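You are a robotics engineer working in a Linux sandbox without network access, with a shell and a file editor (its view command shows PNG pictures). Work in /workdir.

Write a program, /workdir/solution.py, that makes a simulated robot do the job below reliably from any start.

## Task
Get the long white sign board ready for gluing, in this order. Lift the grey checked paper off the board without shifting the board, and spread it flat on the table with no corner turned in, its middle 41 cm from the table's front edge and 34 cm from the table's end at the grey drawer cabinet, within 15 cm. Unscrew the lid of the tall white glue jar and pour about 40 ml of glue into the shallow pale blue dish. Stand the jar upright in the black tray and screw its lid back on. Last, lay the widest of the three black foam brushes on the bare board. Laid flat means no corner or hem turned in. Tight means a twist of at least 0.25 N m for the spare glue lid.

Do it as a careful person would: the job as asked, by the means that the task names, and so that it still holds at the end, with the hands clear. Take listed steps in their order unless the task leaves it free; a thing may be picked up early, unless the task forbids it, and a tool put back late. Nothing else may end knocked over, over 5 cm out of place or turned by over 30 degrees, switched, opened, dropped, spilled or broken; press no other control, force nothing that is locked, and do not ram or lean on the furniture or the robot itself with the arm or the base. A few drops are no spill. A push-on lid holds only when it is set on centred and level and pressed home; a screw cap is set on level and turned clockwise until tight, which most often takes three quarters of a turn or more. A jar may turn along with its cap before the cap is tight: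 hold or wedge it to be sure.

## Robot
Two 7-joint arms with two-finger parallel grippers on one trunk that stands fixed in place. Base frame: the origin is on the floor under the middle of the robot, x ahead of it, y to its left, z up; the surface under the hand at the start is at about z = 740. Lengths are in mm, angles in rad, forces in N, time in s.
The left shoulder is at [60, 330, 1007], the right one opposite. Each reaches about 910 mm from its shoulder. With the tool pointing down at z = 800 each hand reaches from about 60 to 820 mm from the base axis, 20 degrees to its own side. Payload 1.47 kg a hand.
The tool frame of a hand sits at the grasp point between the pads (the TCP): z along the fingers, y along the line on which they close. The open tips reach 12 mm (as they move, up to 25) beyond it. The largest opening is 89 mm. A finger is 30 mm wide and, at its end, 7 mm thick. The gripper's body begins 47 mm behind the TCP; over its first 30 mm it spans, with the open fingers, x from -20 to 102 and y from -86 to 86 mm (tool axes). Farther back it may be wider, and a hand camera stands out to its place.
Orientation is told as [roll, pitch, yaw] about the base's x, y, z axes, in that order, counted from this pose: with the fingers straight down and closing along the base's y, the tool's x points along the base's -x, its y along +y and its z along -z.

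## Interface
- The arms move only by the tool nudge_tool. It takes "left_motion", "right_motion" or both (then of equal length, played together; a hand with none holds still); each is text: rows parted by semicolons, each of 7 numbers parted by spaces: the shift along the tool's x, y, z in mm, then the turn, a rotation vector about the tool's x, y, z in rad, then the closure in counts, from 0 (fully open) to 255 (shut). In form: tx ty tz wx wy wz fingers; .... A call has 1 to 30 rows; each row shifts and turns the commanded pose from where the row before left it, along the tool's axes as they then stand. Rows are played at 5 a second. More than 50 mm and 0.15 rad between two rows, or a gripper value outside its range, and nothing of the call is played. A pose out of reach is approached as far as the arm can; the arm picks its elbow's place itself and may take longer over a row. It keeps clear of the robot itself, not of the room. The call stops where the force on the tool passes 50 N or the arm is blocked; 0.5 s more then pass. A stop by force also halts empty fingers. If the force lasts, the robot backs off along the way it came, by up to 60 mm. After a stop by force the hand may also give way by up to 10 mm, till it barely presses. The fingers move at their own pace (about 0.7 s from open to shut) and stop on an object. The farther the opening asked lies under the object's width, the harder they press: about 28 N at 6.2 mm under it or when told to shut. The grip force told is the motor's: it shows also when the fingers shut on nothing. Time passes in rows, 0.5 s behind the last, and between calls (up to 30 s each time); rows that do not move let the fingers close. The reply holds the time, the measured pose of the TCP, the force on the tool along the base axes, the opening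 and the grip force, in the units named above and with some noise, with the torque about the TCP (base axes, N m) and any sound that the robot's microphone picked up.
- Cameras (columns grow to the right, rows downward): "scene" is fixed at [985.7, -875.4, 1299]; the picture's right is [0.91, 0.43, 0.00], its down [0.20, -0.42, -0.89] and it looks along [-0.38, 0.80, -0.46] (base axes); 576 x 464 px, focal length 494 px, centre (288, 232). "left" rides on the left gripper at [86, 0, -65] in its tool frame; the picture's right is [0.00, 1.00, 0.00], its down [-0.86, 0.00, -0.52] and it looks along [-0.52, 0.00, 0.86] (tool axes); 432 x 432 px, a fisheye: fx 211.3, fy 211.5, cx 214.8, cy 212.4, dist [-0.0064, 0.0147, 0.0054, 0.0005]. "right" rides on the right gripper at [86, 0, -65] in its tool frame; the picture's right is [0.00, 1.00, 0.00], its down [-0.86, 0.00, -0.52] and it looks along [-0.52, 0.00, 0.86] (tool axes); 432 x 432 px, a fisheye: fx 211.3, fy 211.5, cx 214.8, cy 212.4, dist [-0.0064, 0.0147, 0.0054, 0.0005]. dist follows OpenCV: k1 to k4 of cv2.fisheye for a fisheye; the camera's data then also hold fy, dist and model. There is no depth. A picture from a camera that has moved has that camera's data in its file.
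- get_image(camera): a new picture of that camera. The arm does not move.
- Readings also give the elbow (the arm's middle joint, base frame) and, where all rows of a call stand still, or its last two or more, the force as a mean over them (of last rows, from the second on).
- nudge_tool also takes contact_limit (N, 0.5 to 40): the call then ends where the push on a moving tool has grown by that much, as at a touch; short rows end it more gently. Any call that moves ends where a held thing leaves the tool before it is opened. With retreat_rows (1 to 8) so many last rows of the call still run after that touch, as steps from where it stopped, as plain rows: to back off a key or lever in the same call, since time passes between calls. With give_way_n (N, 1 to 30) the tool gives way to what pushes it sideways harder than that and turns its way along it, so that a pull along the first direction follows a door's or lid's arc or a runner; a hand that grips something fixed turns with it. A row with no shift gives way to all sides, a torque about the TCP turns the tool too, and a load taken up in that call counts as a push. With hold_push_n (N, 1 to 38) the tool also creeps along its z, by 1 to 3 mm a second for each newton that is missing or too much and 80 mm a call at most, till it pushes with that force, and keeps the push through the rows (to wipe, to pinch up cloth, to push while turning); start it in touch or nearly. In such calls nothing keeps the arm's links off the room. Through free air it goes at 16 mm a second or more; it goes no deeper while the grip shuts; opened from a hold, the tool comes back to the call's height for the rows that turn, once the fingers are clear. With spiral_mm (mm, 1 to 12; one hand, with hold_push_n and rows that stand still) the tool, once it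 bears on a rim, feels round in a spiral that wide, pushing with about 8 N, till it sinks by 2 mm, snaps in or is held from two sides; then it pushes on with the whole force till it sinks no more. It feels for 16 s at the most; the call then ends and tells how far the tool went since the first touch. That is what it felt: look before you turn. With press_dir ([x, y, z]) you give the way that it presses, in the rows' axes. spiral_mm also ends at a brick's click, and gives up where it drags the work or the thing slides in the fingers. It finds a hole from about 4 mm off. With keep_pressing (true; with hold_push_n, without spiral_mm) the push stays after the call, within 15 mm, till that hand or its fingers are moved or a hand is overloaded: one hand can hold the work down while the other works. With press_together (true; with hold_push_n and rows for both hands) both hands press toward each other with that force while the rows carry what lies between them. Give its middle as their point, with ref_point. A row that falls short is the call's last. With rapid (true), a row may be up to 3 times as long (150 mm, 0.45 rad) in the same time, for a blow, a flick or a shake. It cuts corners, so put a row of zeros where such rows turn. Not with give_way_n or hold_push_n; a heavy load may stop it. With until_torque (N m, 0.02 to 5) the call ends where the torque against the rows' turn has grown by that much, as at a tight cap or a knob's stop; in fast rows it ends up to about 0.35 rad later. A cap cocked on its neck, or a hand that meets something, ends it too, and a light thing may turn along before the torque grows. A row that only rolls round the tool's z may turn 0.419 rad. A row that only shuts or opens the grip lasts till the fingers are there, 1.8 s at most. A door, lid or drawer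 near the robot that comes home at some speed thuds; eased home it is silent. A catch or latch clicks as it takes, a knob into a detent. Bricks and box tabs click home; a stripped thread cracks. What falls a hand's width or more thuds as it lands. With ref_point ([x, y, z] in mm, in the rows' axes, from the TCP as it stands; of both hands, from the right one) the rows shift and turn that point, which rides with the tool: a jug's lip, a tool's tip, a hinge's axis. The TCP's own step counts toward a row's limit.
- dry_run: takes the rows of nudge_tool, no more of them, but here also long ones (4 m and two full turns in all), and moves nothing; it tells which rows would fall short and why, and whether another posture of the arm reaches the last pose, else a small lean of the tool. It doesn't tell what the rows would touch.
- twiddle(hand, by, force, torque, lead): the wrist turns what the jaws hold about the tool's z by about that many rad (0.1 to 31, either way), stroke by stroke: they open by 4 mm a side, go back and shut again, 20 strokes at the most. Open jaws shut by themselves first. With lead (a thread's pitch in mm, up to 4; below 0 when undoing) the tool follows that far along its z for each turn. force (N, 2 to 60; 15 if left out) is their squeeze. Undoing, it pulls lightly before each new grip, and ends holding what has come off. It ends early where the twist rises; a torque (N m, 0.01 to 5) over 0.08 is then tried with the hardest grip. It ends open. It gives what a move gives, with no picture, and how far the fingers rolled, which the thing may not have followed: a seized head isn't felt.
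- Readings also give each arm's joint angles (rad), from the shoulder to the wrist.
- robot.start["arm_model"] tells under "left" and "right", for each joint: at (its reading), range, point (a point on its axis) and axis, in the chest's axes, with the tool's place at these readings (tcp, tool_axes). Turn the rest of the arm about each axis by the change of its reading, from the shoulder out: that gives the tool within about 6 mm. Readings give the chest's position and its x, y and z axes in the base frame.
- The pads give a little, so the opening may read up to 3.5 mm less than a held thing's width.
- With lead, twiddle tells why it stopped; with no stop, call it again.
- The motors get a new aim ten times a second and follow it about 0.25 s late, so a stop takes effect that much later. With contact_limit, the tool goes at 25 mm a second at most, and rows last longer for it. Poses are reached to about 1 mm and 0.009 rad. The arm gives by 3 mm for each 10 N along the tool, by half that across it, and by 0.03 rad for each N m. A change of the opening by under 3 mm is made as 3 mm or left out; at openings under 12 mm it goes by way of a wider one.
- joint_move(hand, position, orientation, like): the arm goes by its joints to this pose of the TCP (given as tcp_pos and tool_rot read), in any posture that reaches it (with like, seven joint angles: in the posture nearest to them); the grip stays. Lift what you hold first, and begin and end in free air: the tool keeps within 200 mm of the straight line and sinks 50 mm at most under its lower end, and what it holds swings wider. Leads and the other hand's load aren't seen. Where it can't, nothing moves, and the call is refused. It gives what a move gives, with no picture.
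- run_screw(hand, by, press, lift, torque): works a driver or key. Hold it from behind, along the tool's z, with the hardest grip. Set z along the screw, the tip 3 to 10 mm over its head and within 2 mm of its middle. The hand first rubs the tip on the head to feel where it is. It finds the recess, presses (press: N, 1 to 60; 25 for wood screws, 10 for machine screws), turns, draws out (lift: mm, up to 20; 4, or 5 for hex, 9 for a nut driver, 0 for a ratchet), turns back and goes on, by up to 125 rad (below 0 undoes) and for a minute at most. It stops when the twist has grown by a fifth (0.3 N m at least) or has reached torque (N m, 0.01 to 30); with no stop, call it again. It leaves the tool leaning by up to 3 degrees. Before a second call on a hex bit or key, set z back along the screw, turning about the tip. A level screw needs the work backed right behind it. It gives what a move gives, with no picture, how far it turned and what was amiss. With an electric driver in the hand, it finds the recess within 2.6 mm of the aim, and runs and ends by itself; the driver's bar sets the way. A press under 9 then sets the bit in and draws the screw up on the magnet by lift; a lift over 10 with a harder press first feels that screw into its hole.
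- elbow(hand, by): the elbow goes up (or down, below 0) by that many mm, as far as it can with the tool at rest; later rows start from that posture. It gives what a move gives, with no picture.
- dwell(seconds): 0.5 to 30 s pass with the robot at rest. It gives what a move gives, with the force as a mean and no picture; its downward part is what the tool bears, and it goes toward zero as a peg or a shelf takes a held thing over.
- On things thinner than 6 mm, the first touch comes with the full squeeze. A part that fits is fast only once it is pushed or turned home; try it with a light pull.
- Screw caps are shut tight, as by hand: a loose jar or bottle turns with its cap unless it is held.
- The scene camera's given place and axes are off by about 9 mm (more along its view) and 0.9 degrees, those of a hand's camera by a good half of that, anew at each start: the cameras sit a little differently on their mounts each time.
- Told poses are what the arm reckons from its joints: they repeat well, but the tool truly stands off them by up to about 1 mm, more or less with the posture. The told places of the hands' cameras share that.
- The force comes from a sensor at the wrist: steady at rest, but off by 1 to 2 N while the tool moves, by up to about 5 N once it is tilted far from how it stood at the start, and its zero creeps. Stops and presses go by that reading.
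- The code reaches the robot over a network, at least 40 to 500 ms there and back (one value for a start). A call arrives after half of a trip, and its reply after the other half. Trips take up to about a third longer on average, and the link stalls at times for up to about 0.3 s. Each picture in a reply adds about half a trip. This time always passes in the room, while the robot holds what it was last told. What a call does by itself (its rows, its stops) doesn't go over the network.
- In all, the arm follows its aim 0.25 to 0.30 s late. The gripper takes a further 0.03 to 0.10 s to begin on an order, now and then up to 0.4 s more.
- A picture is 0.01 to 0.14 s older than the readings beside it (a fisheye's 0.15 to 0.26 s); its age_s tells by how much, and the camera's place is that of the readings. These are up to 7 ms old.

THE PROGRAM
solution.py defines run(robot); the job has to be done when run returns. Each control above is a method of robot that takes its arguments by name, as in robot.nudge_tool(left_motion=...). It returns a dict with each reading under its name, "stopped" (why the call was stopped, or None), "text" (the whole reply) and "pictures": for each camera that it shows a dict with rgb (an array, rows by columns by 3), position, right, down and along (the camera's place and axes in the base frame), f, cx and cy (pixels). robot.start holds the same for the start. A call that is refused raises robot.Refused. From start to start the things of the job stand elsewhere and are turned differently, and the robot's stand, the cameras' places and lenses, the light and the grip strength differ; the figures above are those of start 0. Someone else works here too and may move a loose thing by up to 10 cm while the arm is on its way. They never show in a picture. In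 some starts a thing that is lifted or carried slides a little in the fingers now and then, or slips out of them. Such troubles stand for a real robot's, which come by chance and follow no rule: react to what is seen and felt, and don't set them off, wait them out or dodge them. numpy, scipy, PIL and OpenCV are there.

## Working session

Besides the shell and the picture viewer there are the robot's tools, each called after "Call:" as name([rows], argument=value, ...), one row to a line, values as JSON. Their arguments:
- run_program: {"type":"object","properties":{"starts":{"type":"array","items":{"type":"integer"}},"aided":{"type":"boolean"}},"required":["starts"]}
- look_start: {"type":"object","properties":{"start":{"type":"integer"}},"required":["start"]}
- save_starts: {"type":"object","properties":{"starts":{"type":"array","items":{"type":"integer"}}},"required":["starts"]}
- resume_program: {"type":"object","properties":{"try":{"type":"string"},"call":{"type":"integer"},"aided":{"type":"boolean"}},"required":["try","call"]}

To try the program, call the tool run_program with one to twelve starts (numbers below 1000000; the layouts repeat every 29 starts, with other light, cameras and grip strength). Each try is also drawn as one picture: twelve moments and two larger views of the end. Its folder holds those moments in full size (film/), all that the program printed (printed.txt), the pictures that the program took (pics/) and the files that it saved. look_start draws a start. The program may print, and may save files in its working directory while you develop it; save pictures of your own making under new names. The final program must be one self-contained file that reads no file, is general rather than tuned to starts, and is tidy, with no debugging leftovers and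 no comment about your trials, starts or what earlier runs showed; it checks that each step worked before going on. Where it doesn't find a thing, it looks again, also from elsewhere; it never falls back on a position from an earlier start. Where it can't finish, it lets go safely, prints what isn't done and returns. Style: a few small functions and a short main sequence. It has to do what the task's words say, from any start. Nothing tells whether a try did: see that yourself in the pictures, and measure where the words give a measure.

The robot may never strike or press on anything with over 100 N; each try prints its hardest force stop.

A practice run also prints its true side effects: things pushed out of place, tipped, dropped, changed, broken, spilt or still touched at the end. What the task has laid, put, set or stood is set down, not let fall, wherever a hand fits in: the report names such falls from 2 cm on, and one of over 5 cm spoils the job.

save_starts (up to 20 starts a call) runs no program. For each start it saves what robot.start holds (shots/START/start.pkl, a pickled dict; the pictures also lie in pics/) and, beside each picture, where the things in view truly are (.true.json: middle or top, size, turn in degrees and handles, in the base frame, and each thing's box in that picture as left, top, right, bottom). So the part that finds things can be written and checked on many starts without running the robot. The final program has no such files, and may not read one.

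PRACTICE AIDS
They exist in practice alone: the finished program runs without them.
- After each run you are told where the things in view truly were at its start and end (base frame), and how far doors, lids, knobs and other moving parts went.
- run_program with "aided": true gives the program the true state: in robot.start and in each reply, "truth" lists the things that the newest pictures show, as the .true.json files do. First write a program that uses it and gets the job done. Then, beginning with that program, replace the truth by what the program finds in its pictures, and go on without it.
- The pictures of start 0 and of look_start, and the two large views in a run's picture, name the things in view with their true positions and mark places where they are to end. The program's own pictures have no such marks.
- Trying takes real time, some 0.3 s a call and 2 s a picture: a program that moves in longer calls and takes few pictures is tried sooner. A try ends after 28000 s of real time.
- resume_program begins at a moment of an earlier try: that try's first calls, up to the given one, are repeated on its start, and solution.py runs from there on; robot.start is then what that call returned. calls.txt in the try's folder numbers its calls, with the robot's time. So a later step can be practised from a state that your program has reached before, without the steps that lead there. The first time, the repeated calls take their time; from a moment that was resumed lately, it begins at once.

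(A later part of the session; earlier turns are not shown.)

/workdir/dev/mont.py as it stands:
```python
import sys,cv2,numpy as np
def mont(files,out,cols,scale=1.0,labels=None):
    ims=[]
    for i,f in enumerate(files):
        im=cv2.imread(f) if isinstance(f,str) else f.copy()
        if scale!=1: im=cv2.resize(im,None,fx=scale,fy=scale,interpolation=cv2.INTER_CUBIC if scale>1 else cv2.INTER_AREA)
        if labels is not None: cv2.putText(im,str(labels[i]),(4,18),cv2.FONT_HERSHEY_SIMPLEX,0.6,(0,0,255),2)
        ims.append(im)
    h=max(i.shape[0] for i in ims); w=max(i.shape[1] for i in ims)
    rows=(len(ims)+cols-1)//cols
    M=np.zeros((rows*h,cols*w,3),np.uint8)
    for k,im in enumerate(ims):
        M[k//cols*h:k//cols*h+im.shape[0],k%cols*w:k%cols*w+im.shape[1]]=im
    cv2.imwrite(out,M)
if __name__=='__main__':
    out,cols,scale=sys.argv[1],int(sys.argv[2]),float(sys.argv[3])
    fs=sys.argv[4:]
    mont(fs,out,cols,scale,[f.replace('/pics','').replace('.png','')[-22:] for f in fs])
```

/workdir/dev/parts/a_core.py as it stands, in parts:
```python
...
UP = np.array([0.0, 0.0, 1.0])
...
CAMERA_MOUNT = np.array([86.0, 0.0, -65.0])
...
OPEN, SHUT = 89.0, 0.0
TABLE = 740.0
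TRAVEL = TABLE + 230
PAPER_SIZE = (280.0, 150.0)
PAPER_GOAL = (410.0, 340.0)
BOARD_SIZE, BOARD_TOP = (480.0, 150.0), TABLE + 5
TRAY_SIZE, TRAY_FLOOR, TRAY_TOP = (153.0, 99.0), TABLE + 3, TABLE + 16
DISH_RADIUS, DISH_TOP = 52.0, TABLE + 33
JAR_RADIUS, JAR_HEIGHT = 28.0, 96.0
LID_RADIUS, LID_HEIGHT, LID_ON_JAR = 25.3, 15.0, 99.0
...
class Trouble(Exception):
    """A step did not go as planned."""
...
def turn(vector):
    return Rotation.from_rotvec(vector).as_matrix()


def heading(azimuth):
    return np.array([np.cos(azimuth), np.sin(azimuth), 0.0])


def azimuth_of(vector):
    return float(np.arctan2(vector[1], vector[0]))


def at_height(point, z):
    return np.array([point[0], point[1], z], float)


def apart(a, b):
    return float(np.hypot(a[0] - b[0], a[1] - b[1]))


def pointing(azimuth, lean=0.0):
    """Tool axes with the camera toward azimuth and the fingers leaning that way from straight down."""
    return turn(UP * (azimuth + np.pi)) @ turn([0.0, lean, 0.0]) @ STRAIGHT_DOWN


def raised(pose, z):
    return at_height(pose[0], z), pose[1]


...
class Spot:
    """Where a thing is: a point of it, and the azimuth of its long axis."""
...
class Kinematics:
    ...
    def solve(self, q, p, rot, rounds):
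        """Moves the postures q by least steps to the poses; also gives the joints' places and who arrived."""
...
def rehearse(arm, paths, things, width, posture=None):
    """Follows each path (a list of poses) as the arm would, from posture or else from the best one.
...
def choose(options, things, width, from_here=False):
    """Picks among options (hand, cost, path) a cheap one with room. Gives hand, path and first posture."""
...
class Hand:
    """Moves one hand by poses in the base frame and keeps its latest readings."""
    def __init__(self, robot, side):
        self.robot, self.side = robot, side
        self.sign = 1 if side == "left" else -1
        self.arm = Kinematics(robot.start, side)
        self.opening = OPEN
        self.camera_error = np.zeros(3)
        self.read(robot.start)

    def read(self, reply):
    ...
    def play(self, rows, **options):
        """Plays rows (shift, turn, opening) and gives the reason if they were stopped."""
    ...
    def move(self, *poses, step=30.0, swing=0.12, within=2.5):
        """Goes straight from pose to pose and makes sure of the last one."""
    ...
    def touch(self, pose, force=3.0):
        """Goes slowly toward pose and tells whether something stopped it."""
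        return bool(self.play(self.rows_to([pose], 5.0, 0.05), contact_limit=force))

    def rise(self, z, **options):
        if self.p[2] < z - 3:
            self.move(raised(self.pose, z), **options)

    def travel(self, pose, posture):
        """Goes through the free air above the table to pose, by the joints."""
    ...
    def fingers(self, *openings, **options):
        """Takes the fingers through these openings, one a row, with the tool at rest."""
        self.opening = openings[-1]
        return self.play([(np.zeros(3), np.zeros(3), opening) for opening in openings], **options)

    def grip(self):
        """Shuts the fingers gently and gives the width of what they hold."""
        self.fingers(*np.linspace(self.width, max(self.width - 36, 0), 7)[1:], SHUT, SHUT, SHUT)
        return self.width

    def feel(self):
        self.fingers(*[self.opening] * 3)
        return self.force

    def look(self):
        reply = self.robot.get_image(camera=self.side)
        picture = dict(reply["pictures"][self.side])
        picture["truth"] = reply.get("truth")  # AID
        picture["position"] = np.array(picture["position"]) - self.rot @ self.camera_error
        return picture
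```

```bash
cd /workdir/dev/parts; cat > b_truth.py <<'E'


# ---------------------------------------------------------------- seeing (truth stand-ins)
def tr(picture):
    return {x['name'] + ('_top' if 'top' in x else ''): x for x in picture['truth']}

def find_paper(picture, near=None):
    t = tr(picture).get('long gingham paper')
    if t is None: return None
    c = np.array(t['own_corners']); e = max([c[1] - c[0], c[2] - c[1]], key=np.linalg.norm)
    return Spot(at_height(c.mean(0), TABLE), azimuth_of(e))

def _box(name, extra):
    def find(picture, near=None):
        t = tr(picture).get(name)
        return t and Spot(at_height(t['centre'], TABLE), np.radians(t['yaw']) + extra)
    return find
find_board = _box('long sign board', np.pi / 2)
find_tray = _box('black drip tray', np.pi / 2)
find_dish = _box('glue dish', 0)
find_jar = _box('spare glue lid', 0)
find_lid = _box('spare glue lid', 0)
find_mouth = _box('spare glue jar', 0)

def find_brush(picture, near=None):
    T = tr(picture); t, h = T.get('wide foam brush'), T.get('wide foam brush head')
    if t is None or h is None: return None
    a = azimuth_of(np.array(h['centre']) - t['centre'])
    return Spot(at_height(t['centre'], TABLE) + 48 * heading(a), a)

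FINDERS = dict(paper=find_paper, board=find_board, tray=find_tray, dish=find_dish, jar=find_jar, brush=find_brush)

def read_table(pictures):
    spots = {}
    for picture in pictures:
        for name, find in FINDERS.items():
            spots[name] = spots.get(name) or find(picture)
        t = tr(picture).get('left of the table_top')
        if t: corner = np.array([t['top'][0] - 410, t['top'][1] + 340, TABLE])
    return spots, corner, []
E
cat > c_steps.py <<'E'


# ---------------------------------------------------------------- the bench

def log(bench, tag, *values):  # AID
    print("%6.1f %s" % (bench.robot.now, tag), *[np.round(v, 2) if isinstance(v, (float, np.ndarray)) else v for v in values])  # AID


def view_pose(point, distance, azimuth, lean):
    """The pose from which the hand's camera has point at that distance, well clear of the fingers."""
    rot = pointing(azimuth, lean)
    return point - rot @ (CAMERA_MOUNT + distance * np.array([-0.24, 0.0, 0.97])), rot


class Bench:
    """The two hands and what is known of the table."""

    def __init__(self, robot):
        self.robot = robot
        self.hands = [Hand(robot, "left"), Hand(robot, "right")]
        self.spots, self.clutter, self.corner = {}, [], None
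        self.parked = set()

    def other(self, hand):
        return self.hands[hand is self.hands[0]]

    def things(self, jar=True):
        """What stands on the table, as cylinders."""
        own = [("dish", DISH_RADIUS, DISH_TOP)] + jar * [("jar", JAR_RADIUS, TRAY_FLOOR + LID_ON_JAR)]
        return self.clutter + [[*self.spots[name].point[:2], radius, top] for name, radius, top in own if name in self.spots]

    def park(self, hand):
        pose = np.array([300.0, hand.sign * 600, TRAVEL + 80]), pointing(hand.sign * 0.6)
        if np.linalg.norm(hand.p - pose[0]) > 10:
            hand.travel(pose, choose([(hand, 0, [pose])], [], OPEN)[2])

    def go(self, options, things, width=OPEN):
        """Takes the hand of the best option to the first pose of its path, with the other hand out of the way."""
        hand, path, posture = choose(options, things, width)
        if not self.other(hand).holding_still:
            self.park(self.other(hand))
        hand.travel(path[0], posture)
        return hand, path

    def survey(self):
        """Looks over the whole table from above."""
        pictures = []
        left, right = self.hands
        for hand, x, y, lean in ((right, 430, -330, 0.1), (left, 430, 650, 0.1), (right, 740, -230, 0.55),
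                                 (right, 430, -480, 0.1), (left, 740, 250, 0.55), (left, 430, 130, 0.1)):
            rot = pointing(0.0, lean)
            pose = np.array([x, y, TABLE + 420]) - rot @ CAMERA_MOUNT, rot
            hand.travel(pose, choose([(hand, 0, [pose])], [], OPEN)[2])
            pictures.append(hand.look())
        self.spots, self.corner, self.clutter = read_table(pictures)
        log(self, "survey", self.corner, {k: v and (np.round(v.point[:2]).tolist(), round(v.azimuth, 2)) for k, v in self.spots.items()})  # AID

    def locate(self, name, hands=None, distance=280.0):
        """Looks at a thing from close by, and if it does not show, from farther off and from other sides."""
        for farther, swing in ((0, 0.0), (110, 0.6), (110, -0.6)):
            point, options = self.spots[name].point, []
            for hand, lean in itertools.product(hands or self.hands, (0.1, 0.25, 0.5, 0.7, 0.9)):
                azimuth = azimuth_of(point - hand.arm.shoulder) + swing
                cost = abs(lean - 0.25) + apart(point, hand.arm.shoulder) / 1000
                options.append((hand, cost, [view_pose(point, distance + farther, azimuth, lean)]))
            if self.glance(self.go(options, self.things())[0], name):
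                return self.spots[name]
        raise Trouble("the %s is not to be seen" % name)

    def glance(self, hand, name):
        """Looks for a thing from where the hand is."""
        spot = FINDERS[name](hand.look(), self.spots[name])
        log(self, "glance " + name, hand.side, spot and spot.point[:2], spot and spot.azimuth)  # AID
        if spot:
            self.spots[name] = spot
        return spot


def insist(bench, step, *arguments, tries=4):
    """Repeats a step that went wrong."""
    for left in reversed(range(tries)):
        try:
            return step(bench, *arguments)
        except Trouble as trouble:
            log(bench, "TROUBLE " + step.__name__, str(trouble)[:200])  # AID
            if not left:
                raise


# ---------------------------------------------------------------- paper

PINCH, PINCH_INSET = 52.0, 22.0


def pinch_pose(middle, azimuth, reach, lean, surface):
    """The fingertips on a sheet, near the edge that lies reach back from its middle."""
    rot = pointing(azimuth, lean)
    return at_height(middle, surface) - (reach - PINCH_INSET) * heading(azimuth) - rot @ [-15 * (lean > 0), 0, 24], rot


def press(hand, openings, force):
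    hand.fingers(*[openings[0]] * 3, *openings, *[openings[-1]] * 3, hold_push_n=force, press_dir=(hand.rot.T @ -UP).tolist())


def move_paper(bench):
    paper = bench.locate("paper", distance=330)
    goal = bench.corner + [PAPER_GOAL[0], -PAPER_GOAL[1], 0]
    options, carry = [], TABLE + 135
    for hand, quarter, lean in itertools.product(bench.hands, range(4), np.arange(0, 0.85, 0.1)):
        reach = PAPER_SIZE[quarter % 2] / 2
        take = pinch_pose(paper.point, paper.azimuth + quarter * np.pi / 2, reach, lean, BOARD_TOP)
        for azimuth in (-0.3, 0.0, 0.3):
            lay = pinch_pose(goal, azimuth, reach, lean, TABLE)
            options.append((hand, lean + quarter % 2 + abs(azimuth), [raised(take, carry), take, raised(take, carry), raised(lay, carry), lay]))
    hand, (_, take, lift, over, lay) = bench.go(options, bench.things(), PINCH)
    seen = bench.glance(hand, "paper")
    if not seen or apart(seen.point, paper.point) > 15:
        raise Trouble("the paper is not where it was")
    hand.opening = PINCH
    hand.move((take[0] + 12 * UP, take[1]))
    hand.touch((take[0] - 12 * UP, take[1]))
    press(hand, np.linspace(PINCH, SHUT, 8), 4)
    hand.move(lift, step=10)
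    log(bench, "paper lifted", hand.side, hand.width)  # AID
    hand.look()  # AID
    if hand.width < 0.7:
        raise Trouble("the paper did not come along")
    hand.move(over, (lay[0] + 14 * UP, lay[1]), step=18, swing=0.07)
    hand.touch((lay[0] - 12 * UP, lay[1]), 2)
    press(hand, np.linspace(SHUT, PINCH + 12, 12), 5)
    hand.rise(carry, step=12)
    hand.opening = OPEN
    bench.spots["paper"] = Spot(goal)
    if apart(bench.locate("paper").point, goal) > 80:
        raise Trouble("the paper is off its place")


# ---------------------------------------------------------------- jar

HOLD_LEAN, HOLD_HEIGHT, HOLD_SHORT = np.pi / 2 - 0.175, 59.0, 10.0
CARRY = DISH_TOP + 20 + HOLD_HEIGHT
LID_GRIP, LID_OPENING, STROKE = LID_ON_JAR + 11, 65.0, 0.55


def hold_pose(axis, azimuth, foot):
    """A level hand round the body of a jar that stands at the height foot."""
    return at_height(axis, foot + HOLD_HEIGHT) - HOLD_SHORT * heading(azimuth), pointing(azimuth, HOLD_LEAN)


def pour_pose(hand, dish, azimuth, tilt):
    """The held jar tilted with its lip over the middle of the dish."""
    along = heading(azimuth)
    lip = (JAR_HEIGHT - HOLD_HEIGHT) * np.sin(tilt) + 22 * np.cos(tilt) + 5
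    p = at_height(dish, CARRY) - hand.sign * lip * np.cross(UP, along) - HOLD_SHORT * along
    return p, turn(-hand.sign * tilt * along) @ pointing(azimuth, HOLD_LEAN)


def lid_path(axis, azimuth, foot):
    p = at_height(axis, foot + LID_GRIP)
    return [(at_height(p, TRAVEL), pointing(azimuth))] + [(p, pointing(azimuth + way * STROKE)) for way in (-1, 1)]


def hold_azimuths(hand):
    return -hand.sign * np.arange(0.7, 2.4, 0.2)


def lid_rooms(bench, holder, axis, foot):
    paths = [lid_path(axis, azimuth, foot) for azimuth in hold_azimuths(holder)]
    return rehearse(bench.other(holder).arm, paths, bench.things(jar=False), LID_OPENING)[0]


def plan_hold(bench, holder, axis):
    """The best way for this hand to hold a jar at axis, with pouring and the tray in mind: room, azimuth, posture."""
    dish, tray, azimuths = bench.spots["dish"].point, bench.spots["tray"].point, hold_azimuths(holder)
    pairs, paths = list(itertools.product(azimuths, azimuths)), []
    for first, last in pairs:
        take, stand = hold_pose(axis, first, TABLE), hold_pose(tray, last, TRAY_FLOOR)
        pours = [pour_pose(holder, dish, (first + last) / 2, tilt) for tilt in (0, 1.8, 0)]
        paths.append([raised(take, TRAVEL), take, raised(take, CARRY), *pours, raised(stand, CARRY), stand])
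    rooms, postures = rehearse(holder.arm, paths, bench.things(jar=False), 2 * JAR_RADIUS)
    rooms = np.minimum(rooms, np.minimum.outer(lid_rooms(bench, holder, axis, TABLE), lid_rooms(bench, holder, tray, TRAY_FLOOR)).ravel())
    best = np.argmax(rooms - [0.02 * (abs(first - last) + abs(abs(first) - 1.5)) for first, last in pairs])
    return rooms[best], pairs[best][0], postures[best]


def box_gap(point, spot, size):
    """How far point lies outside the rectangle of that size at spot."""
    local = turn(-spot.azimuth * UP) @ (point - spot.point)
    return float(np.linalg.norm((np.abs(local[:2]) - np.array(size) / 2).clip(0)))


def free_places(bench, near, gap):
    """Points of the bare table round near, nearest first, that have a gap to everything on it."""
    spots = bench.spots
    boxes = [(spots["tray"], TRAY_SIZE), (spots["paper"], PAPER_SIZE), (spots["board"], BOARD_SIZE), (spots["brush"], (210, 50))]
    for radius, azimuth in itertools.product((50, 90, 130, 180), np.arange(12) * np.pi / 6):
        point = at_height(near, TABLE) + radius * heading(azimuth)
        gaps = [box_gap(point, *box) for box in boxes] + [apart(point, thing) - thing[2] for thing in bench.things(jar=False)]
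        if min(*gaps, point[0] - bench.corner[0]) > gap:
            yield point


def sight_lid(bench, turner, azimuth):
    """Finds the jar's lid from above with the hand turned two ways, which also shows how its camera is off."""
    for _ in range(3):
        above = at_height(bench.spots["jar"].point, TRAVEL)
        bench.go([(turner, 0, [(above, pointing(azimuth - STROKE)), (above, pointing(azimuth + STROKE))])], [])
        first, first_rot = bench.glance(turner, "jar"), turner.rot
        if not first:
            bench.locate("jar")
        elif apart(first.point, above) < 15:
            turner.move((above, pointing(azimuth + STROKE)))
            second = bench.glance(turner, "jar")
            if second and apart(first.point, second.point) < 20:
                error = np.linalg.solve((turner.rot - first_rot)[:2, :2], (second.point - first.point)[:2])
                turner.camera_error[:2] += error
                second.point[:2] -= turner.rot[:2, :2] @ error
                log(bench, "calibrated", turner.camera_error, second.point)  # AID
                return second.point
    raise Trouble("the jar's lid is not clearly seen")


def shift_jar(bench, turner, azimuth, place):
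    """Carries the shut jar by its lid to a place where the other hand gets at it."""
    p = at_height(sight_lid(bench, turner, azimuth), TABLE + LID_GRIP)
    rot = pointing(azimuth)
    turner.opening = OPEN
    turner.move((p + 35 * UP, rot))
    if turner.touch((p, rot)) or abs(turner.grip() - 2 * LID_RADIUS) > 4:
        turner.fingers(OPEN, OPEN)
        raise Trouble("the lid is not between the fingers")
    goal = at_height(place, p[2])
    turner.move((p + 25 * UP, rot), (goal + 25 * UP, rot), (goal + 8 * UP, rot), step=10)
    turner.touch((goal - 8 * UP, rot))
    turner.fingers(LID_OPENING, LID_OPENING, OPEN, OPEN)
    bench.spots["jar"] = Spot(place)


def take_jar(bench):
    """One hand takes hold of the jar's body where it stands."""
    jar = bench.spots["jar"].point
    for place in itertools.chain([jar], free_places(bench, jar, JAR_RADIUS + 20)):
        plans = [(*plan_hold(bench, hand, place), hand) for hand in bench.hands]
        room, azimuth, posture, holder = max(plans, key=lambda plan: plan[0])
        if room > 0.45:
            break
    else:
        raise Trouble("no hand gets at the jar")
    log(bench, "hold plan", holder.side, room, azimuth, posture, place)  # AID
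    turner = bench.other(holder)
    if place is not jar:
        shift_jar(bench, turner, azimuth, place)
    axis = sight_lid(bench, turner, azimuth)
    if apart(axis, place) > 20:
        raise Trouble("the jar is not where it was")
    bench.park(turner)
    take = hold_pose(axis, azimuth, TABLE)
    holder.opening = OPEN
    holder.travel(raised(take, TRAVEL), posture)
    holder.move(raised(take, TABLE + LID_ON_JAR + 40))
    blocked = holder.touch(take)
    seen = None if blocked else find_jar(holder.look(), Spot(axis))
    if not seen or apart(seen.point, axis) > 12:
        holder.rise(TRAVEL)
        bench.locate("jar")
        raise Trouble("the jar is not between the fingers")
    holder.move(take, within=0.7)
    if abs(holder.grip() - 2 * JAR_RADIUS) > 4:
        holder.fingers(OPEN, OPEN, OPEN)
        raise Trouble("the jar is not between the fingers")
    holder.holding_still = True
    log(bench, "jar held", holder.width, holder.p, holder.joints, holder.force)  # AID
    holder.look()  # AID
    return holder


def roll(hand, angle, sink=0.0, **options):
    """Turns the hand about its fingers' axis, clockwise from above for a positive angle."""
    count = int(abs(angle) / (0.08 if options else 0.28)) + 1
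    return hand.play([(UP * sink / count, UP * angle / count, hand.opening)] * count, **options)


def grip_lid(bench, turner):
    """Shuts the fingers on the lid and shifts the hand till it no longer pushes the jar aside."""
    idle = turner.feel()
    turner.fingers(56, 52, 48, SHUT, SHUT)
    push = (turner.feel() - idle) @ turner.rot
    log(bench, "lid grip", turner.width, push, turner.p)  # AID
    if abs(turner.width - 2 * LID_RADIUS) > 4:
        raise Trouble("the lid is not between the fingers")
    if abs(push[1]) > 1.5:
        turner.play([(np.array([0, np.clip(0.25 * push[1], -2, 2), 0]), np.zeros(3), SHUT)])
    return idle


def unscrew(bench, holder):
    turner, azimuth = bench.other(holder), azimuth_of(holder.rot[:, 2])
    bench.go([(turner, 0, lid_path(bench.spots["jar"].point, azimuth, TABLE))], [])
    if not bench.glance(turner, "jar"):
        raise Trouble("the jar's lid is not clearly seen")
    p, rot = lid_path(bench.spots["jar"].point, azimuth, TABLE)[1]
    turner.opening = LID_OPENING
    turner.move((p + 32 * UP, rot), within=0.6)
    if turner.touch((p, rot)):
        raise Trouble("the fingers do not get round the lid")
    for stroke in range(24):
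        idle = grip_lid(bench, turner)
        roll(turner, -2 * STROKE, -0.5)
        turner.play([(-3 * UP, np.zeros(3), SHUT)])
        pull = (idle - turner.feel())[2]
        log(bench, "pull", pull, turner.force - idle, turner.moment)  # AID
        if stroke > 1 and pull < 1.5:
            break
        turner.play([(3 * UP, np.zeros(3), SHUT)])
        turner.fingers(LID_OPENING, LID_OPENING)
        roll(turner, 2 * STROKE)
    else:
        raise Trouble("the lid does not come off")
    turner.rise(turner.p[2] + 20, step=4)
    turner.rise(TRAVEL)
    log(bench, "lid off", turner.width)  # AID
    holder.look(), turner.look()  # AID


def watch(bench, holder, point):
    """The other hand's camera looks at point past the jar that hangs over it."""
    turner, azimuth = bench.other(holder), azimuth_of(holder.rot[:, 2])
    in_the_way = [[*(holder.p - back * heading(azimuth))[:2], 70, CARRY + 130] for back in (90, 190)]
    in_the_way += [[*(point + side * np.cross(UP, heading(azimuth)))[:2], 35, CARRY + 45] for side in np.array([0, -50, -90]) * holder.sign]
    options = []
    for offset, twist, height in itertools.product((0, -0.4, 0.4), (-1.8, -1.57, -1.2, 1.2, 1.57, 1.8), (190, 230)):
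        rot = pointing(azimuth + offset + twist)
        pose = at_height(point, TABLE + height) + 0.68 * height * heading(azimuth + offset) - rot @ CAMERA_MOUNT, rot
        options.append((turner, abs(offset) + height / 100 + 0.3 * abs(twist), [raised(pose, TRAVEL), pose]))
    path = bench.go(options, bench.things(jar=False) + in_the_way, 2 * LID_RADIUS)[1]
    turner.move(path[1])


def carry_jar(holder, *poses):
    holder.move(*poses, step=14, swing=0.07)


def pour(bench, holder):
    turner = bench.other(holder)
    dish = bench.locate("dish", [turner]).point
    bench.park(turner)
    options = [(holder, 0.1 * abs(azimuth - azimuth_of(holder.rot[:, 2])),
                [raised(holder.pose, CARRY)] + [pour_pose(holder, dish, azimuth, tilt) for tilt in (0, 1.8)])
               for azimuth in hold_azimuths(holder)]
    path = choose(options, bench.things(jar=False), 2 * JAR_RADIUS, from_here=True)[1]
    carry_jar(holder, *path[:2])
    azimuth = azimuth_of(holder.rot[:, 2])
    holder.look()  # AID
    watch(bench, holder, dish)
    bench.glance(turner, "dish")
    for degrees in POUR_STEPS:
        holder.move(pour_pose(holder, dish, azimuth, np.radians(degrees)), swing=0.04)
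        bench.robot.dwell(seconds=2)
        turner.look()
        log(bench, "pour", degrees, holder.width, turner.width)  # AID
    holder.move(pour_pose(holder, dish, azimuth, 0), swing=0.1)
    turner.look(), holder.look()


def stand_jar(bench, holder):
    turner = bench.other(holder)
    tray = bench.locate("tray", [turner]).point
    bench.park(turner)
    rooms = lid_rooms(bench, holder, tray, TRAY_FLOOR)
    stands = [(room, hold_pose(tray, azimuth, TRAY_FLOOR)) for azimuth, room in zip(hold_azimuths(holder), rooms) if room > 0.3]
    options = [(holder, -room + 0.05 * abs(azimuth_of(stand[1][:, 2]) - azimuth_of(holder.rot[:, 2])), [raised(stand, CARRY), stand]) for room, stand in stands]
    over, stand = choose(options, bench.things(jar=False), 2 * JAR_RADIUS, from_here=True)[1]
    carry_jar(holder, over)
    watch(bench, holder, tray)
    bench.glance(turner, "tray")
    turner.rise(TRAVEL)
    holder.move((stand[0] + 14 * UP, stand[1]), step=8)
    holder.touch((stand[0] - 6 * UP, stand[1]), 2)
    log(bench, "stood", holder.p - stand[0], holder.joints)  # AID
    holder.look()  # AID
    holder.fingers(*np.linspace(54, 66, 5), 66, 66)
    holder.move(stand, within=0.7)
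    holder.grip()
    bench.spots["jar"] = Spot(find_mouth(holder.look()).point)


def screw_on(bench, holder):
    turner, azimuth = bench.other(holder), azimuth_of(holder.rot[:, 2])
    path = lid_path(bench.spots["jar"].point, azimuth, TRAY_FLOOR)
    bench.go([(turner, 0, path)], [])
    turner.look()  # AID
    p, rot = path[2]
    turner.move((p + 25 * UP, rot), within=0.5)
    holder.look()  # AID
    idle = turner.feel()
    turner.touch((p - 3 * UP, rot), 3)
    log(bench, "lid set", turner.p - p, turner.feel() - idle, turner.width)  # AID
    holder.look()  # AID
    for stroke in range(12):
        stopped = roll(turner, 2 * STROKE, 0.5, until_torque=0.45)
        log(bench, "screw", turner.p - p, turner.force - idle, turner.moment, stopped and stopped[:90])  # AID
        if stopped:
            break
        turner.fingers(LID_OPENING, LID_OPENING)
        roll(turner, -2 * STROKE)
        grip_lid(bench, turner)
    for _ in range(3):  # AID
        turner.feel(); log(bench, "moment", turner.moment, holder.moment); roll(turner, 0.03)  # AID
    holder.look()  # AID
    turner.fingers(LID_OPENING, LID_OPENING, LID_OPENING)
    turner.rise(TRAVEL)
    bench.park(turner)
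    holder.fingers(66, 76, OPEN, OPEN)
    holder.rise(TRAVEL, step=15)
    holder.holding_still = False


# ---------------------------------------------------------------- brush

BRUSH_OPENING, HANDLE = 36.0, 10.0


def brush_pose(neck, azimuth, surface, back, flip, lean, sway=0.0):
    """The fingers round a lying brush's handle, back from its neck."""
    rot = turn(sway * heading(azimuth)) @ pointing(azimuth + flip, lean)
    return at_height(neck, surface + 2) - back * heading(azimuth) - rot @ [-15 * np.sign(lean), 0, 25], rot


def move_brush(bench):
    board = bench.locate("board", distance=350)
    brush = bench.locate("brush")
    options, carry = [], TABLE + 160
    for hand, flip, lean, way, along, sway in itertools.product(
            bench.hands, (0, np.pi), (0, 0.3, 0.55), (0, np.pi), (-130, -60, 0, 60, 130), (0, -0.3, 0.3)):
        take = brush_pose(brush.point, brush.azimuth, TABLE, 25, flip, lean)
        lay = brush_pose(board.point + (along + 18) * heading(board.azimuth + way), board.azimuth + way, BOARD_TOP, 25, flip, lean, sway)
        if max(apart(pose[0], hand.arm.shoulder) for pose in (take, lay)) < 860:
            middle = at_height((take[0] + lay[0]) / 2, carry), pointing(azimuth_of(lay[0] - hand.arm.shoulder), lean)
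            options.append((hand, lean + 2 * abs(sway) + abs(along) / 500, [raised(take, carry), take, raised(take, carry), middle, raised(lay, carry), lay]))
    hand, (_, take, *way, lay) = bench.go(options, bench.things(), BRUSH_OPENING)
    log(bench, "brush plan", hand.side, take[0], take[1][:, 2], lay[0], lay[1][:, 2])  # AID
    bench.glance(hand, "brush")
    hand.opening = BRUSH_OPENING
    hand.move((take[0] + 20 * UP, take[1]))
    hand.look()  # AID
    hand.touch(take)
    log(bench, "brush grip", hand.grip(), hand.p - take[0])  # AID
    hand.move(way[0], step=12)
    hand.look()  # AID
    hand.move(*way[1:], (lay[0] + 20 * UP, lay[1]), step=20)
    hand.touch((lay[0] - 8 * UP, lay[1]), 2)
    log(bench, "brush down", hand.width, hand.p - lay[0])  # AID
    hand.fingers(14, 18, 22, 22)
    hand.rise(carry, step=12)
    hand.opening = OPEN
    bench.spots["brush"] = Spot(lay[0])
    bench.locate("brush")


POUR_STEPS = (50, 62, 68, 74, 80)


def run(robot):
    robot = Logged(robot)  # AID
    bench = Bench(robot)
    bench.survey()
    insist(bench, move_paper)
    holder = insist(bench, take_jar)
    unscrew(bench, holder)
    pour(bench, holder)
    stand_jar(bench, holder)
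    screw_on(bench, holder)
    move_brush(bench)
    for hand in bench.hands:
        bench.park(hand)
E
cat > z_aid.py <<'E'


class Logged:
    def __init__(s, robot):
        s.r = robot; s.start = robot.start; s.Refused = robot.Refused; s.now = 0.0; s.n = 0
    def __getattr__(s, name):
        f = getattr(s.r, name)
        def call(**kw):
            reply = f(**kw); s.n += 1; s.now = reply.get('time_s', s.now)
            st = reply.get('stopped')
            if st and 'changed by as much' not in st: print('   call', s.n, name, 'STOP', st[:160])
            for k, v in reply.items():
                if 'sound' in k or 'hear' in k or 'micro' in k: print('   call', s.n, k, v)
            return reply
        return call
E
sed -i 's/        self.camera_error = np.zeros(3)/        self.camera_error = np.zeros(3)\n        self.holding_still = False/' a_core.py
cat > ../build.sh <<'E'
#!/bin/bash
# build.sh truth|dev
cd /workdir/dev/parts
if [ "$1" = truth ]; then cat a_core.py b_truth.py c_steps.py z_aid.py $2 > /workdir/solution.py; else cat a_core.py b_vision.py c_steps.py z_aid.py $2 > /workdir/solution.py; fi
python3 -m py_compile /workdir/solution.py
E
chmod +x ../build.sh; ../build.sh truth
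```

```text
(no output)
```

Call:
run_program(starts=[0], aided=true)

```text
start 0: the program crashed; ended at 209 s after 114 calls; force stops 0; side effects: spare glue jar is still touched; spare glue jar/cap is still touched; picture: runs/017_start0/film.png
truly, at the start (base frame, mm): long gingham paper middle [736.0, -119.0, 745.0], its own corners [[588.0, -60.0, 745.0], [605.0, -209.0, 745.0], [884.0, -177.0, 745.0], [867.0, -28.0, 745.0]], 100% lying open; left of the table top [635.0, 170.0, 740.0], turned -90.0 degrees; spare glue jar middle [439.0, -299.0, 788.0], turned 153.0 degrees; glue dish middle [480.0, -60.0, 757.0], turned -90.0 degrees; black drip tray top [342.0, -46.0, 743.0], turned -18.0 degrees; wide foam brush middle [422.0, -481.0, 746.0], turned 18.0 degrees; long sign board middle [822.0, -104.0, 742.0], turned -80.0 degrees; spare glue lid middle [439.0, -299.0, 832.0], turned 153.0 degrees; black drip tray middle [342.0, -48.0, 748.0], turned -18.0 degrees; wide foam brush head middle [497.0, -457.0, 747.0]; house-shaped wooden box middle [643.0, -439.0, 758.0], turned -130.0 degrees; red house plaque middle [639.0, -443.0, 749.0], turned -130.0 degrees; black candle holder middle [737.0, -430.0, 799.0], turned -90.0 degrees; masking tape roll middle [818.0, -412.0, 849.0], turned -55.0 degrees; blue rag middle [589.0, 416.0, 743.0], its own corners [[507.0, 486.0, 743.0], [519.0, 339.0, 743.0], [665.0, 347.0, 746.0], [654.0, 494.0, 743.0]], 100% lying open
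truly, at the end (base frame, mm): long gingham paper middle [630.0, 167.0, 746.0], its own corners [[489.0, 224.0, 752.0], [494.0, 98.0, 755.0], [772.0, 97.0, 740.0], [766.0, 247.0, 740.0]], 98% lying open; left of the table top [635.0, 170.0, 740.0], turned -90.0 degrees; spare glue jar middle [439.0, -299.0, 788.0], turned 154.0 degrees; glue dish middle [480.0, -60.0, 757.0], turned -90.0 degrees; wide foam brush middle [422.0, -481.0, 746.0], turned 18.0 degrees; long sign board middle [822.0, -104.0, 742.0], turned -80.0 degrees; spare glue lid middle [425.0, -96.0, 939.0], turned -111.0 degrees; wide foam brush head middle [497.0, -457.0, 747.0]; black drip tray middle [342.0, -48.0, 748.0], turned -18.0 degrees; house-shaped wooden box middle [643.0, -439.0, 758.0], turned -130.0 degrees; red house plaque middle [639.0, -443.0, 749.0], turned -130.0 degrees; black candle holder middle [737.0, -430.0, 799.0], turned -90.0 degrees; round foam dauber head middle [802.0, -422.0, 804.0]; round foam dauber middle [802.0, -422.0, 759.0], turned -90.0 degrees; short foam dauber head middle [817.0, -392.0, 793.0]; short foam dauber middle [817.0, -392.0, 758.0], turned -90.0 degrees
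0.] {'paper': ([736.0, -118.0], 0.11), 'board': ([822.0, -104.0], np.float64(0.17)), 'tray': ([342.0, -48.0], np.float64(1.26)), 'dish': ([480.0, -60.0], np.float64(-1.57)), 'jar': ([439.0, -299.0], np.float64(2.67)), 'brush': ([468.0, -466.0], 0.31)}
  24.8 glance paper right [ 736.  -118.5] 0.11
  29.8 glance paper right [ 736.  -118.5] 0.11
  46.9 paper lifted right 1.6
  74.2 glance paper left [630.25 166.5 ] -0.0
  74.2 hold plan left 0.55 -1.3 [ 1.36  0.52 -0.46  1.82  2.55  0.71 -2.5 ] [ 439. -299.  740.]
  82.3 glance jar right [ 439. -299.] 2.67
  85.7 glance jar right [ 439. -299.] 2.67
  85.7 calibrated [0. 0. 0.] [ 439. -299.  740.]
 107.5 jar held 54.7 [ 436.5 -289.1  799.6] [ 1.27  0.88 -0.38  1.77  2.76  0.99 -2.68] [0.51 0.36 0.21]
 111.1 glance jar right [ 439. -299.] 2.67
 123.6 lid grip 49.9 [ 0.47  0.88 -2.66] [ 438.9 -299.8  850.9]
 128.0 pull 3.56 [ 0.52 -0.68 -3.56] [-0.04 -0.06  0.03]
 138.1 lid grip 50.8 [ 0.    0.16 -0.08] [ 438.4 -300.5  850.9]
 142.4 pull 4.44 [ 2.3   0.27 -4.44] [-0.03 -0.16 -0.02]
 151.9 lid grip 49.7 [ 0.16 -0.1  -0.32] [ 438.4 -300.7  851.2]
 156.2 pull 4.46 [ 2.14 -0.18 -4.46] [-0.03 -0.1  -0.01]
 166.3 lid grip 50.8 [ 0.05 -0.05 -0.01] [ 438.5 -300.4  852. ]
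 170.7 pull 3.8 [ 3.14  0.48 -3.8 ] [-0.01 -0.09 -0.01]
 180.3 lid grip 49.9 [-0.   -0.27 -0.09] [ 438.5 -300.3  852.5]
 184.6 pull 3.95 [ 2.46  0.57 -3.95] [-0.01 -0.1  -0.02]
 194.2 lid grip 50.8 [ 0.18 -0.05 -0.25] [ 438.6 -300.1  853. ]
 198.6 pull 0.18 [ 0.24  0.6  -0.18] [ 0.05 -0.05  0.  ]
 202.5 lid off 50.8
Traceback (most recent call last):
  File "solution.py", line 790, in run
    pour(bench, holder)
    ~~~~^^^^^^^^^^^^^^^
  File "solution.py", line 665, in pour
    dish = bench.locate("dish", [turner]).point
           ~~~~~~~~~~~~^^^^^^^^^^^^^^^^^^
  File "solution.py", line 386, in locate
    if self.glance(self.go(options, self.things())[0], name):
                   ~~~~~~~^^^^^^^^^^^^^^^^^^^^^^^^
  File "solution.py", line 362, in go
    hand.travel(path[0], posture)
    ~~~~~~~~~~~^^^^^^^^^^^^^^^^^^
  File "solution.py", line 259, in travel
    self.move(pose)
    ~~~~~~~~~^^^^^^
  File "solution.py", line 237, in move
    raise Trouble("the %s hand fell short" % self.side)
<run_path>.Trouble: the right hand fell short
```

```bash
cd /workdir/dev/parts; python3 - <<'E'
s=open('c_steps.py').read()
s=s.replace('''    dish = bench.locate("dish", [turner]).point
''','''    dish = bench.spots["dish"].point
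''').replace('''    tray = bench.locate("tray", [turner]).point
''','''    tray = bench.spots["tray"].point
''')
s=s.replace('''    insist(bench, move_paper)
''','''    if "paper" not in SKIP:  # AID
        insist(bench, move_paper)
''')
open('c_steps.py','w').write(s)
E
echo 'SKIP=()' >> z_aid.py; echo 'SKIP=("paper",)' > /tmp/skip.py; ../build.sh truth /tmp/skip.py
```

```text
(no output)
```

Call:
run_program(starts=[0,21], aided=true)

```text
start 0: the program ran to its end; ended at 373 s after 202 calls; force stops 0; side effects: none; picture: runs/018_start0/film.png
truly, at the start (base frame, mm): long gingham paper middle [736.0, -119.0, 745.0], its own corners [[588.0, -60.0, 745.0], [605.0, -209.0, 745.0], [884.0, -177.0, 745.0], [867.0, -28.0, 745.0]], 100% lying open; left of the table top [635.0, 170.0, 740.0], turned -90.0 degrees; spare glue jar middle [439.0, -299.0, 788.0], turned 153.0 degrees; glue dish middle [480.0, -60.0, 757.0], turned -90.0 degrees; black drip tray top [342.0, -46.0, 743.0], turned -18.0 degrees; wide foam brush middle [422.0, -481.0, 746.0], turned 18.0 degrees; long sign board middle [822.0, -104.0, 742.0], turned -80.0 degrees; spare glue lid middle [439.0, -299.0, 832.0], turned 153.0 degrees; black drip tray middle [342.0, -48.0, 748.0], turned -18.0 degrees; wide foam brush head middle [497.0, -457.0, 747.0]; house-shaped wooden box middle [643.0, -439.0, 758.0], turned -130.0 degrees; red house plaque middle [639.0, -443.0, 749.0], turned -130.0 degrees; black candle holder middle [737.0, -430.0, 799.0], turned -90.0 degrees; masking tape roll middle [818.0, -412.0, 849.0], turned -55.0 degrees; blue rag middle [589.0, 416.0, 743.0], its own corners [[507.0, 486.0, 743.0], [519.0, 339.0, 743.0], [665.0, 347.0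, 746.0], [654.0, 494.0, 743.0]], 100% lying open
truly, at the end (base frame, mm): long gingham paper middle [736.0, -119.0, 745.0], its own corners [[588.0, -60.0, 745.0], [605.0, -209.0, 745.0], [883.0, -177.0, 745.0], [866.0, -28.0, 745.0]], 100% lying open; left of the table top [635.0, 170.0, 740.0], turned -90.0 degrees; spare glue jar middle [342.0, -48.0, 792.0], turned 156.0 degrees; glue dish middle [480.0, -60.0, 757.0], turned -90.0 degrees; black drip tray top [342.0, -46.0, 743.0], turned -18.0 degrees; wide foam brush middle [665.0, -132.0, 751.0], turned 10.0 degrees; long sign board middle [822.0, -104.0, 742.0], turned -80.0 degrees
0.95 -3.29] [0.02 0.   0.  ]
  81.7 lid grip 50.8 [-0.03  0.05 -0.32] [ 438.8 -298.9  851.2]
  86.1 pull 3.72 [-0.95 -0.66 -3.72] [-0.02 -0.04  0.  ]
  95.9 lid grip 49.7 [ 0.25  0.25 -0.23] [ 438.8 -299.6  851.5]
 100.2 pull 4.02 [-0.11 -1.26 -4.02] [ 0.02  0.   -0.01]
 109.6 lid grip 50.8 [ 0.18  0.28 -0.17] [ 438.8 -299.4  852.1]
 114.0 pull 3.78 [ 0.09 -0.57 -3.78] [-0.03 -0.04  0.  ]
 123.3 lid grip 49.9 [ 0.13  0.09 -0.36] [ 438.8 -299.3  852.6]
 127.6 pull 3.64 [ 0.03 -0.49 -3.64] [-0.01 -0.01 -0.01]
 137.4 lid grip 50.4 [ 0.36  0.82 -2.56] [ 439.  -298.8  853.2]
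 141.6 pull 0.45 [-0.56 -0.16 -0.45] [ 0.01 -0.03  0.  ]
 145.6 lid off 50.4
 160.3 glance dish right [480. -60.] -1.57
 169.0 pour 50 54.5 49.9
 174.5 pour 62 54.5 49.9
 179.4 pour 68 54.5 49.9
 184.2 pour 74 54.5 49.9
 189.1 pour 80 54.5 49.9
 207.2 glance tray right [342. -48.] 1.26
 213.1 stood [0.27 0.06 3.4 ] [ 1.2   0.44 -0.52  2.71  2.54  1.48 -2.94]
 235.9 lid set [-0.1 -0.1  4.4] [0.07 0.46 0.6 ] 49.9
 240.1 screw [0.4 0.  3.9] [ 0.06 -0.02 -0.23] [ 0.09 -0.06  0.03] None
 248.9 lid grip 50.8 [-0.08 -0.11 -0.4 ] [342.5 -48.4 857.1]
 252.6 screw [ 0.3 -0.5  3.6] [0.26 0.18 0.37] [ 0.1  -0.02  0.05] None
 260.8 lid grip 49.7 [-0.01  0.01 -0.23] [342.5 -48.4 857.1]
 264.4 screw [ 0.4 -0.6  3.6] [0.06 0.78 0.17] [ 0.04 -0.07  0.03] None
 272.7 lid grip 50.8 [-0.07  0.46 -2.58] [342.6 -48.5 857.8]
 276.4 screw [ 0.3 -0.8  4.3] [-0.34  0.18  0.47] [ 0.08 -0.06  0.04] None
 285.1 lid grip 49.9 [ 0.06 -0.21 -0.22] [342.1 -48.2 857.5]
 288.8 screw [ 0.3 -0.5  4. ] [-0.14  0.28  0.07] [ 0.08 -0.05  0.04] None
 297.4 lid grip 50.8 [-0.13  0.04 -0.31] [342.  -48.2 857.2]
   call 165 nudge_tool STOP stopped in row 11 (right hand): the torque grew by the amount asked; the commanded pose is now the measured one
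 301.2 screw [-0.2 -0.3  3.9] [0.36 0.68 0.17] [ 0.04 -0.08 -0.11] stopped in row 11 (right hand): the torque grew by the amount asked; the commanded pose is
 302.7 moment [ 0.04 -0.06 -0.08] [-0.03  0.   -0.13]
 305.4 moment [0.04 0.01 0.28] [-0.03  0.   -0.13]
 308.0 moment [ 0.07 -0.05  0.45] [-0.03  0.   -0.13]
 329.2 glance board right [ 822. -104.] 0.17
 334.3 glance brush right [ 467.72 -466.37] 0.31
 340.0 brush plan right [ 443.91 -473.99  767.  ] [ 0.  0. -1.] [ 687.08 -127.79  772.  ] [ 0.  0. -1.]
 340.0 glance brush right [ 467.72 -466.37] 0.31
 347.5 brush grip 9.9 [-0.31 -0.41  0.2 ]
 359.9 brush down 9.9 [ 0.52 -0.21  0.  ]
 369.9 glance brush right [ 712.25 -123.52] 0.18

start 21: the program ran to its end; ended at 348 s after 213 calls; force stops 0; side effects: none; picture: runs/018_start21/film.png
truly, at the start (base frame, mm): long gingham paper middle [772.0, -70.0, 745.0], its own corners [[645.0, 25.0, 745.0], [623.0, -124.0, 745.0], [900.0, -165.0, 745.0], [922.0, -16.0, 745.0]], 100% lying open; left of the table top [635.0, 170.0, 740.0], turned -90.0 degrees; spare glue jar middle [474.0, -197.0, 788.0], turned 116.0 degrees; glue dish middle [480.0, -60.0, 757.0], turned -90.0 degrees; black drip tray top [287.0, -115.0, 743.0], turned -47.0 degrees; wide foam brush middle [403.0, -325.0, 746.0], turned 159.0 degrees; long sign board middle [859.0, -78.0, 742.0], turned -95.0 degrees; spare glue lid middle [474.0, -197.0, 832.0], turned 116.0 degrees; wide foam brush head middle [329.0, -297.0, 747.0]; black drip tray middle [286.0, -116.0, 748.0], turned -47.0 degrees; house-shaped wooden box middle [643.0, -439.0, 758.0], turned -130.0 degrees; red house plaque middle [639.0, -443.0, 749.0], turned -130.0 degrees
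truly, at the end (base frame, mm): long gingham paper middle [772.0, -70.0, 745.0], its own corners [[647.0, 28.0, 745.0], [621.0, -120.0, 745.0], [897.0, -167.0, 745.0], [923.0, -20.0, 745.0]], 100% lying open; left of the table top [635.0, 170.0, 740.0], turned -90.0 degrees; spare glue jar middle [286.0, -116.0, 792.0], turned 104.0 degrees; glue dish middle [480.0, -60.0, 757.0], turned -90.0 degrees; black drip tray top [287.0, -115.0, 743.0], turned -47.0 degrees; wide foam brush middle [760.0, -66.0, 751.0], turned 174.0 degrees; long sign board middle [859.0, -78.0, 742.0], turned -95.0 degrees
.  ]
  91.1 lid grip 50.2 [ 0.05  0.21 -0.24] [ 431.7 -221.5  851.2]
  94.5 pull 4.52 [ 1.29 -0.03 -4.52] [ 0.   -0.01  0.  ]
 102.3 lid grip 50.9 [ 0.05  0.08 -0.23] [ 431.8 -221.6  851.6]
 105.7 pull 4.14 [ 1.19 -0.09 -4.14] [ 0.02 -0.07 -0.01]
 113.7 lid grip 49.8 [-0.14  0.47 -0.18] [ 431.9 -221.3  851.2]
 117.2 pull 4.67 [ 1.15 -0.38 -4.67] [-0.03 -0.07  0.01]
 125.0 lid grip 50.9 [ 0.11  0.24 -0.32] [ 431.8 -221.3  851.7]
 128.4 pull 4.48 [ 1.03 -0.39 -4.48] [ 0.01 -0.09  0.  ]
 136.2 lid grip 49.8 [ 0.03  0.04 -0.22] [ 432.  -221.1  852.2]
 139.7 pull 0.23 [ 0.04 -0.07 -0.23] [ 0.05 -0.03  0.  ]
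 142.9 lid off 49.8
 153.0 glance dish right [480. -60.] -1.57
 160.7 pour 50 55.5 49.8
 165.2 pour 62 55.5 49.8
 169.4 pour 68 55.5 49.8
 173.3 pour 74 55.5 49.8
 177.2 pour 80 55.5 49.8
 193.9 glance tray right [ 286. -116.] 0.75
 198.5 stood [ 0.41 -0.77  1.5 ] [ 1.24  0.47 -0.4   2.6   2.49  1.42 -2.93]
 218.0 lid set [-0.1  0.3 -0.2] [-0.05 -0.31  0.65] 49.8
 221.5 screw [-0.2  0.  -0.6] [-0.05 -1.35  0.35] [-0.01  0.02  0.02] None
 228.6 lid grip 50.9 [ 0.16 -0.08 -0.25] [ 285.8 -115.7  852.8]
 232.8 screw [-0.1  0.2 -0.5] [0.45 0.25 0.15] [0.04 0.01 0.04] None
 240.7 lid grip 50.2 [ 0.28  0.34 -2.54] [ 285.8 -115.5  853.6]
 244.2 screw [0.  0.1 0.1] [-0.25 -0.85  1.25] [-0.03 -0.09  0.06] None
 251.5 lid grip 50.9 [ 0.19 -0.58 -0.17] [ 286.  -116.4  853.3]
 254.9 screw [-0.4 -0.3 -0.2] [ 0.15 -0.05  0.15] [0.02 0.   0.06] None
 261.9 lid grip 50.5 [ 0.08 -0.31 -0.28] [ 285.7 -115.8  853.2]
 265.3 screw [-0.4  0.2 -0.4] [ 1.15 -0.85  0.25] [-0.06 -0.08  0.04] None
 272.6 lid grip 50.5 [ 0.14 -0.39 -0.19] [ 285.7 -115.6  853. ]
   call 175 nudge_tool STOP stopped in row 11 (right hand): the torque grew by the amount asked; the commanded pose is now the measured one
 276.0 screw [ 0.   0.5 -0.3] [0.55 0.25 0.05] [ 0.08 -0.07 -0.26] stopped in row 11 (right hand): the torque grew by the amount asked; the commanded pose is
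 277.2 moment [ 0.03 -0.02 -0.28] [-0.03 -0.01  0.02]
 279.3 moment [ 0.05 -0.01  0.08] [-0.03 -0.01  0.02]
 281.3 moment [0.06 0.02 0.46] [-0.03 -0.01  0.02]
 300.9 glance board right [859. -78.] -0.09
 304.2 glance brush right [ 358.11 -308.01] 2.78
 314.4 brush plan left [ 381.23 -316.76  771.15] [ 0.49 -0.18 -0.85] [736.19 -67.26 776.15] [ 0.52 -0.05 -0.85]
 314.4 glance brush left [ 358.11 -308.01] 2.78
 321.2 brush grip 9.9 [ 0.27  0.06 -1.15]
 333.1 brush down 9.9 [ 0.41  0.66 -1.15]
 344.6 glance brush right [712.19 -61.76] 3.05
```

```bash
cd /workdir; ls runs/018_start0/pics/*.png | wc -l; python3 dev/mont.py v/a.png 5 0.72 $(ls runs/018_start0/pics/*.png | grep -v 000_)
```

```text
38
```

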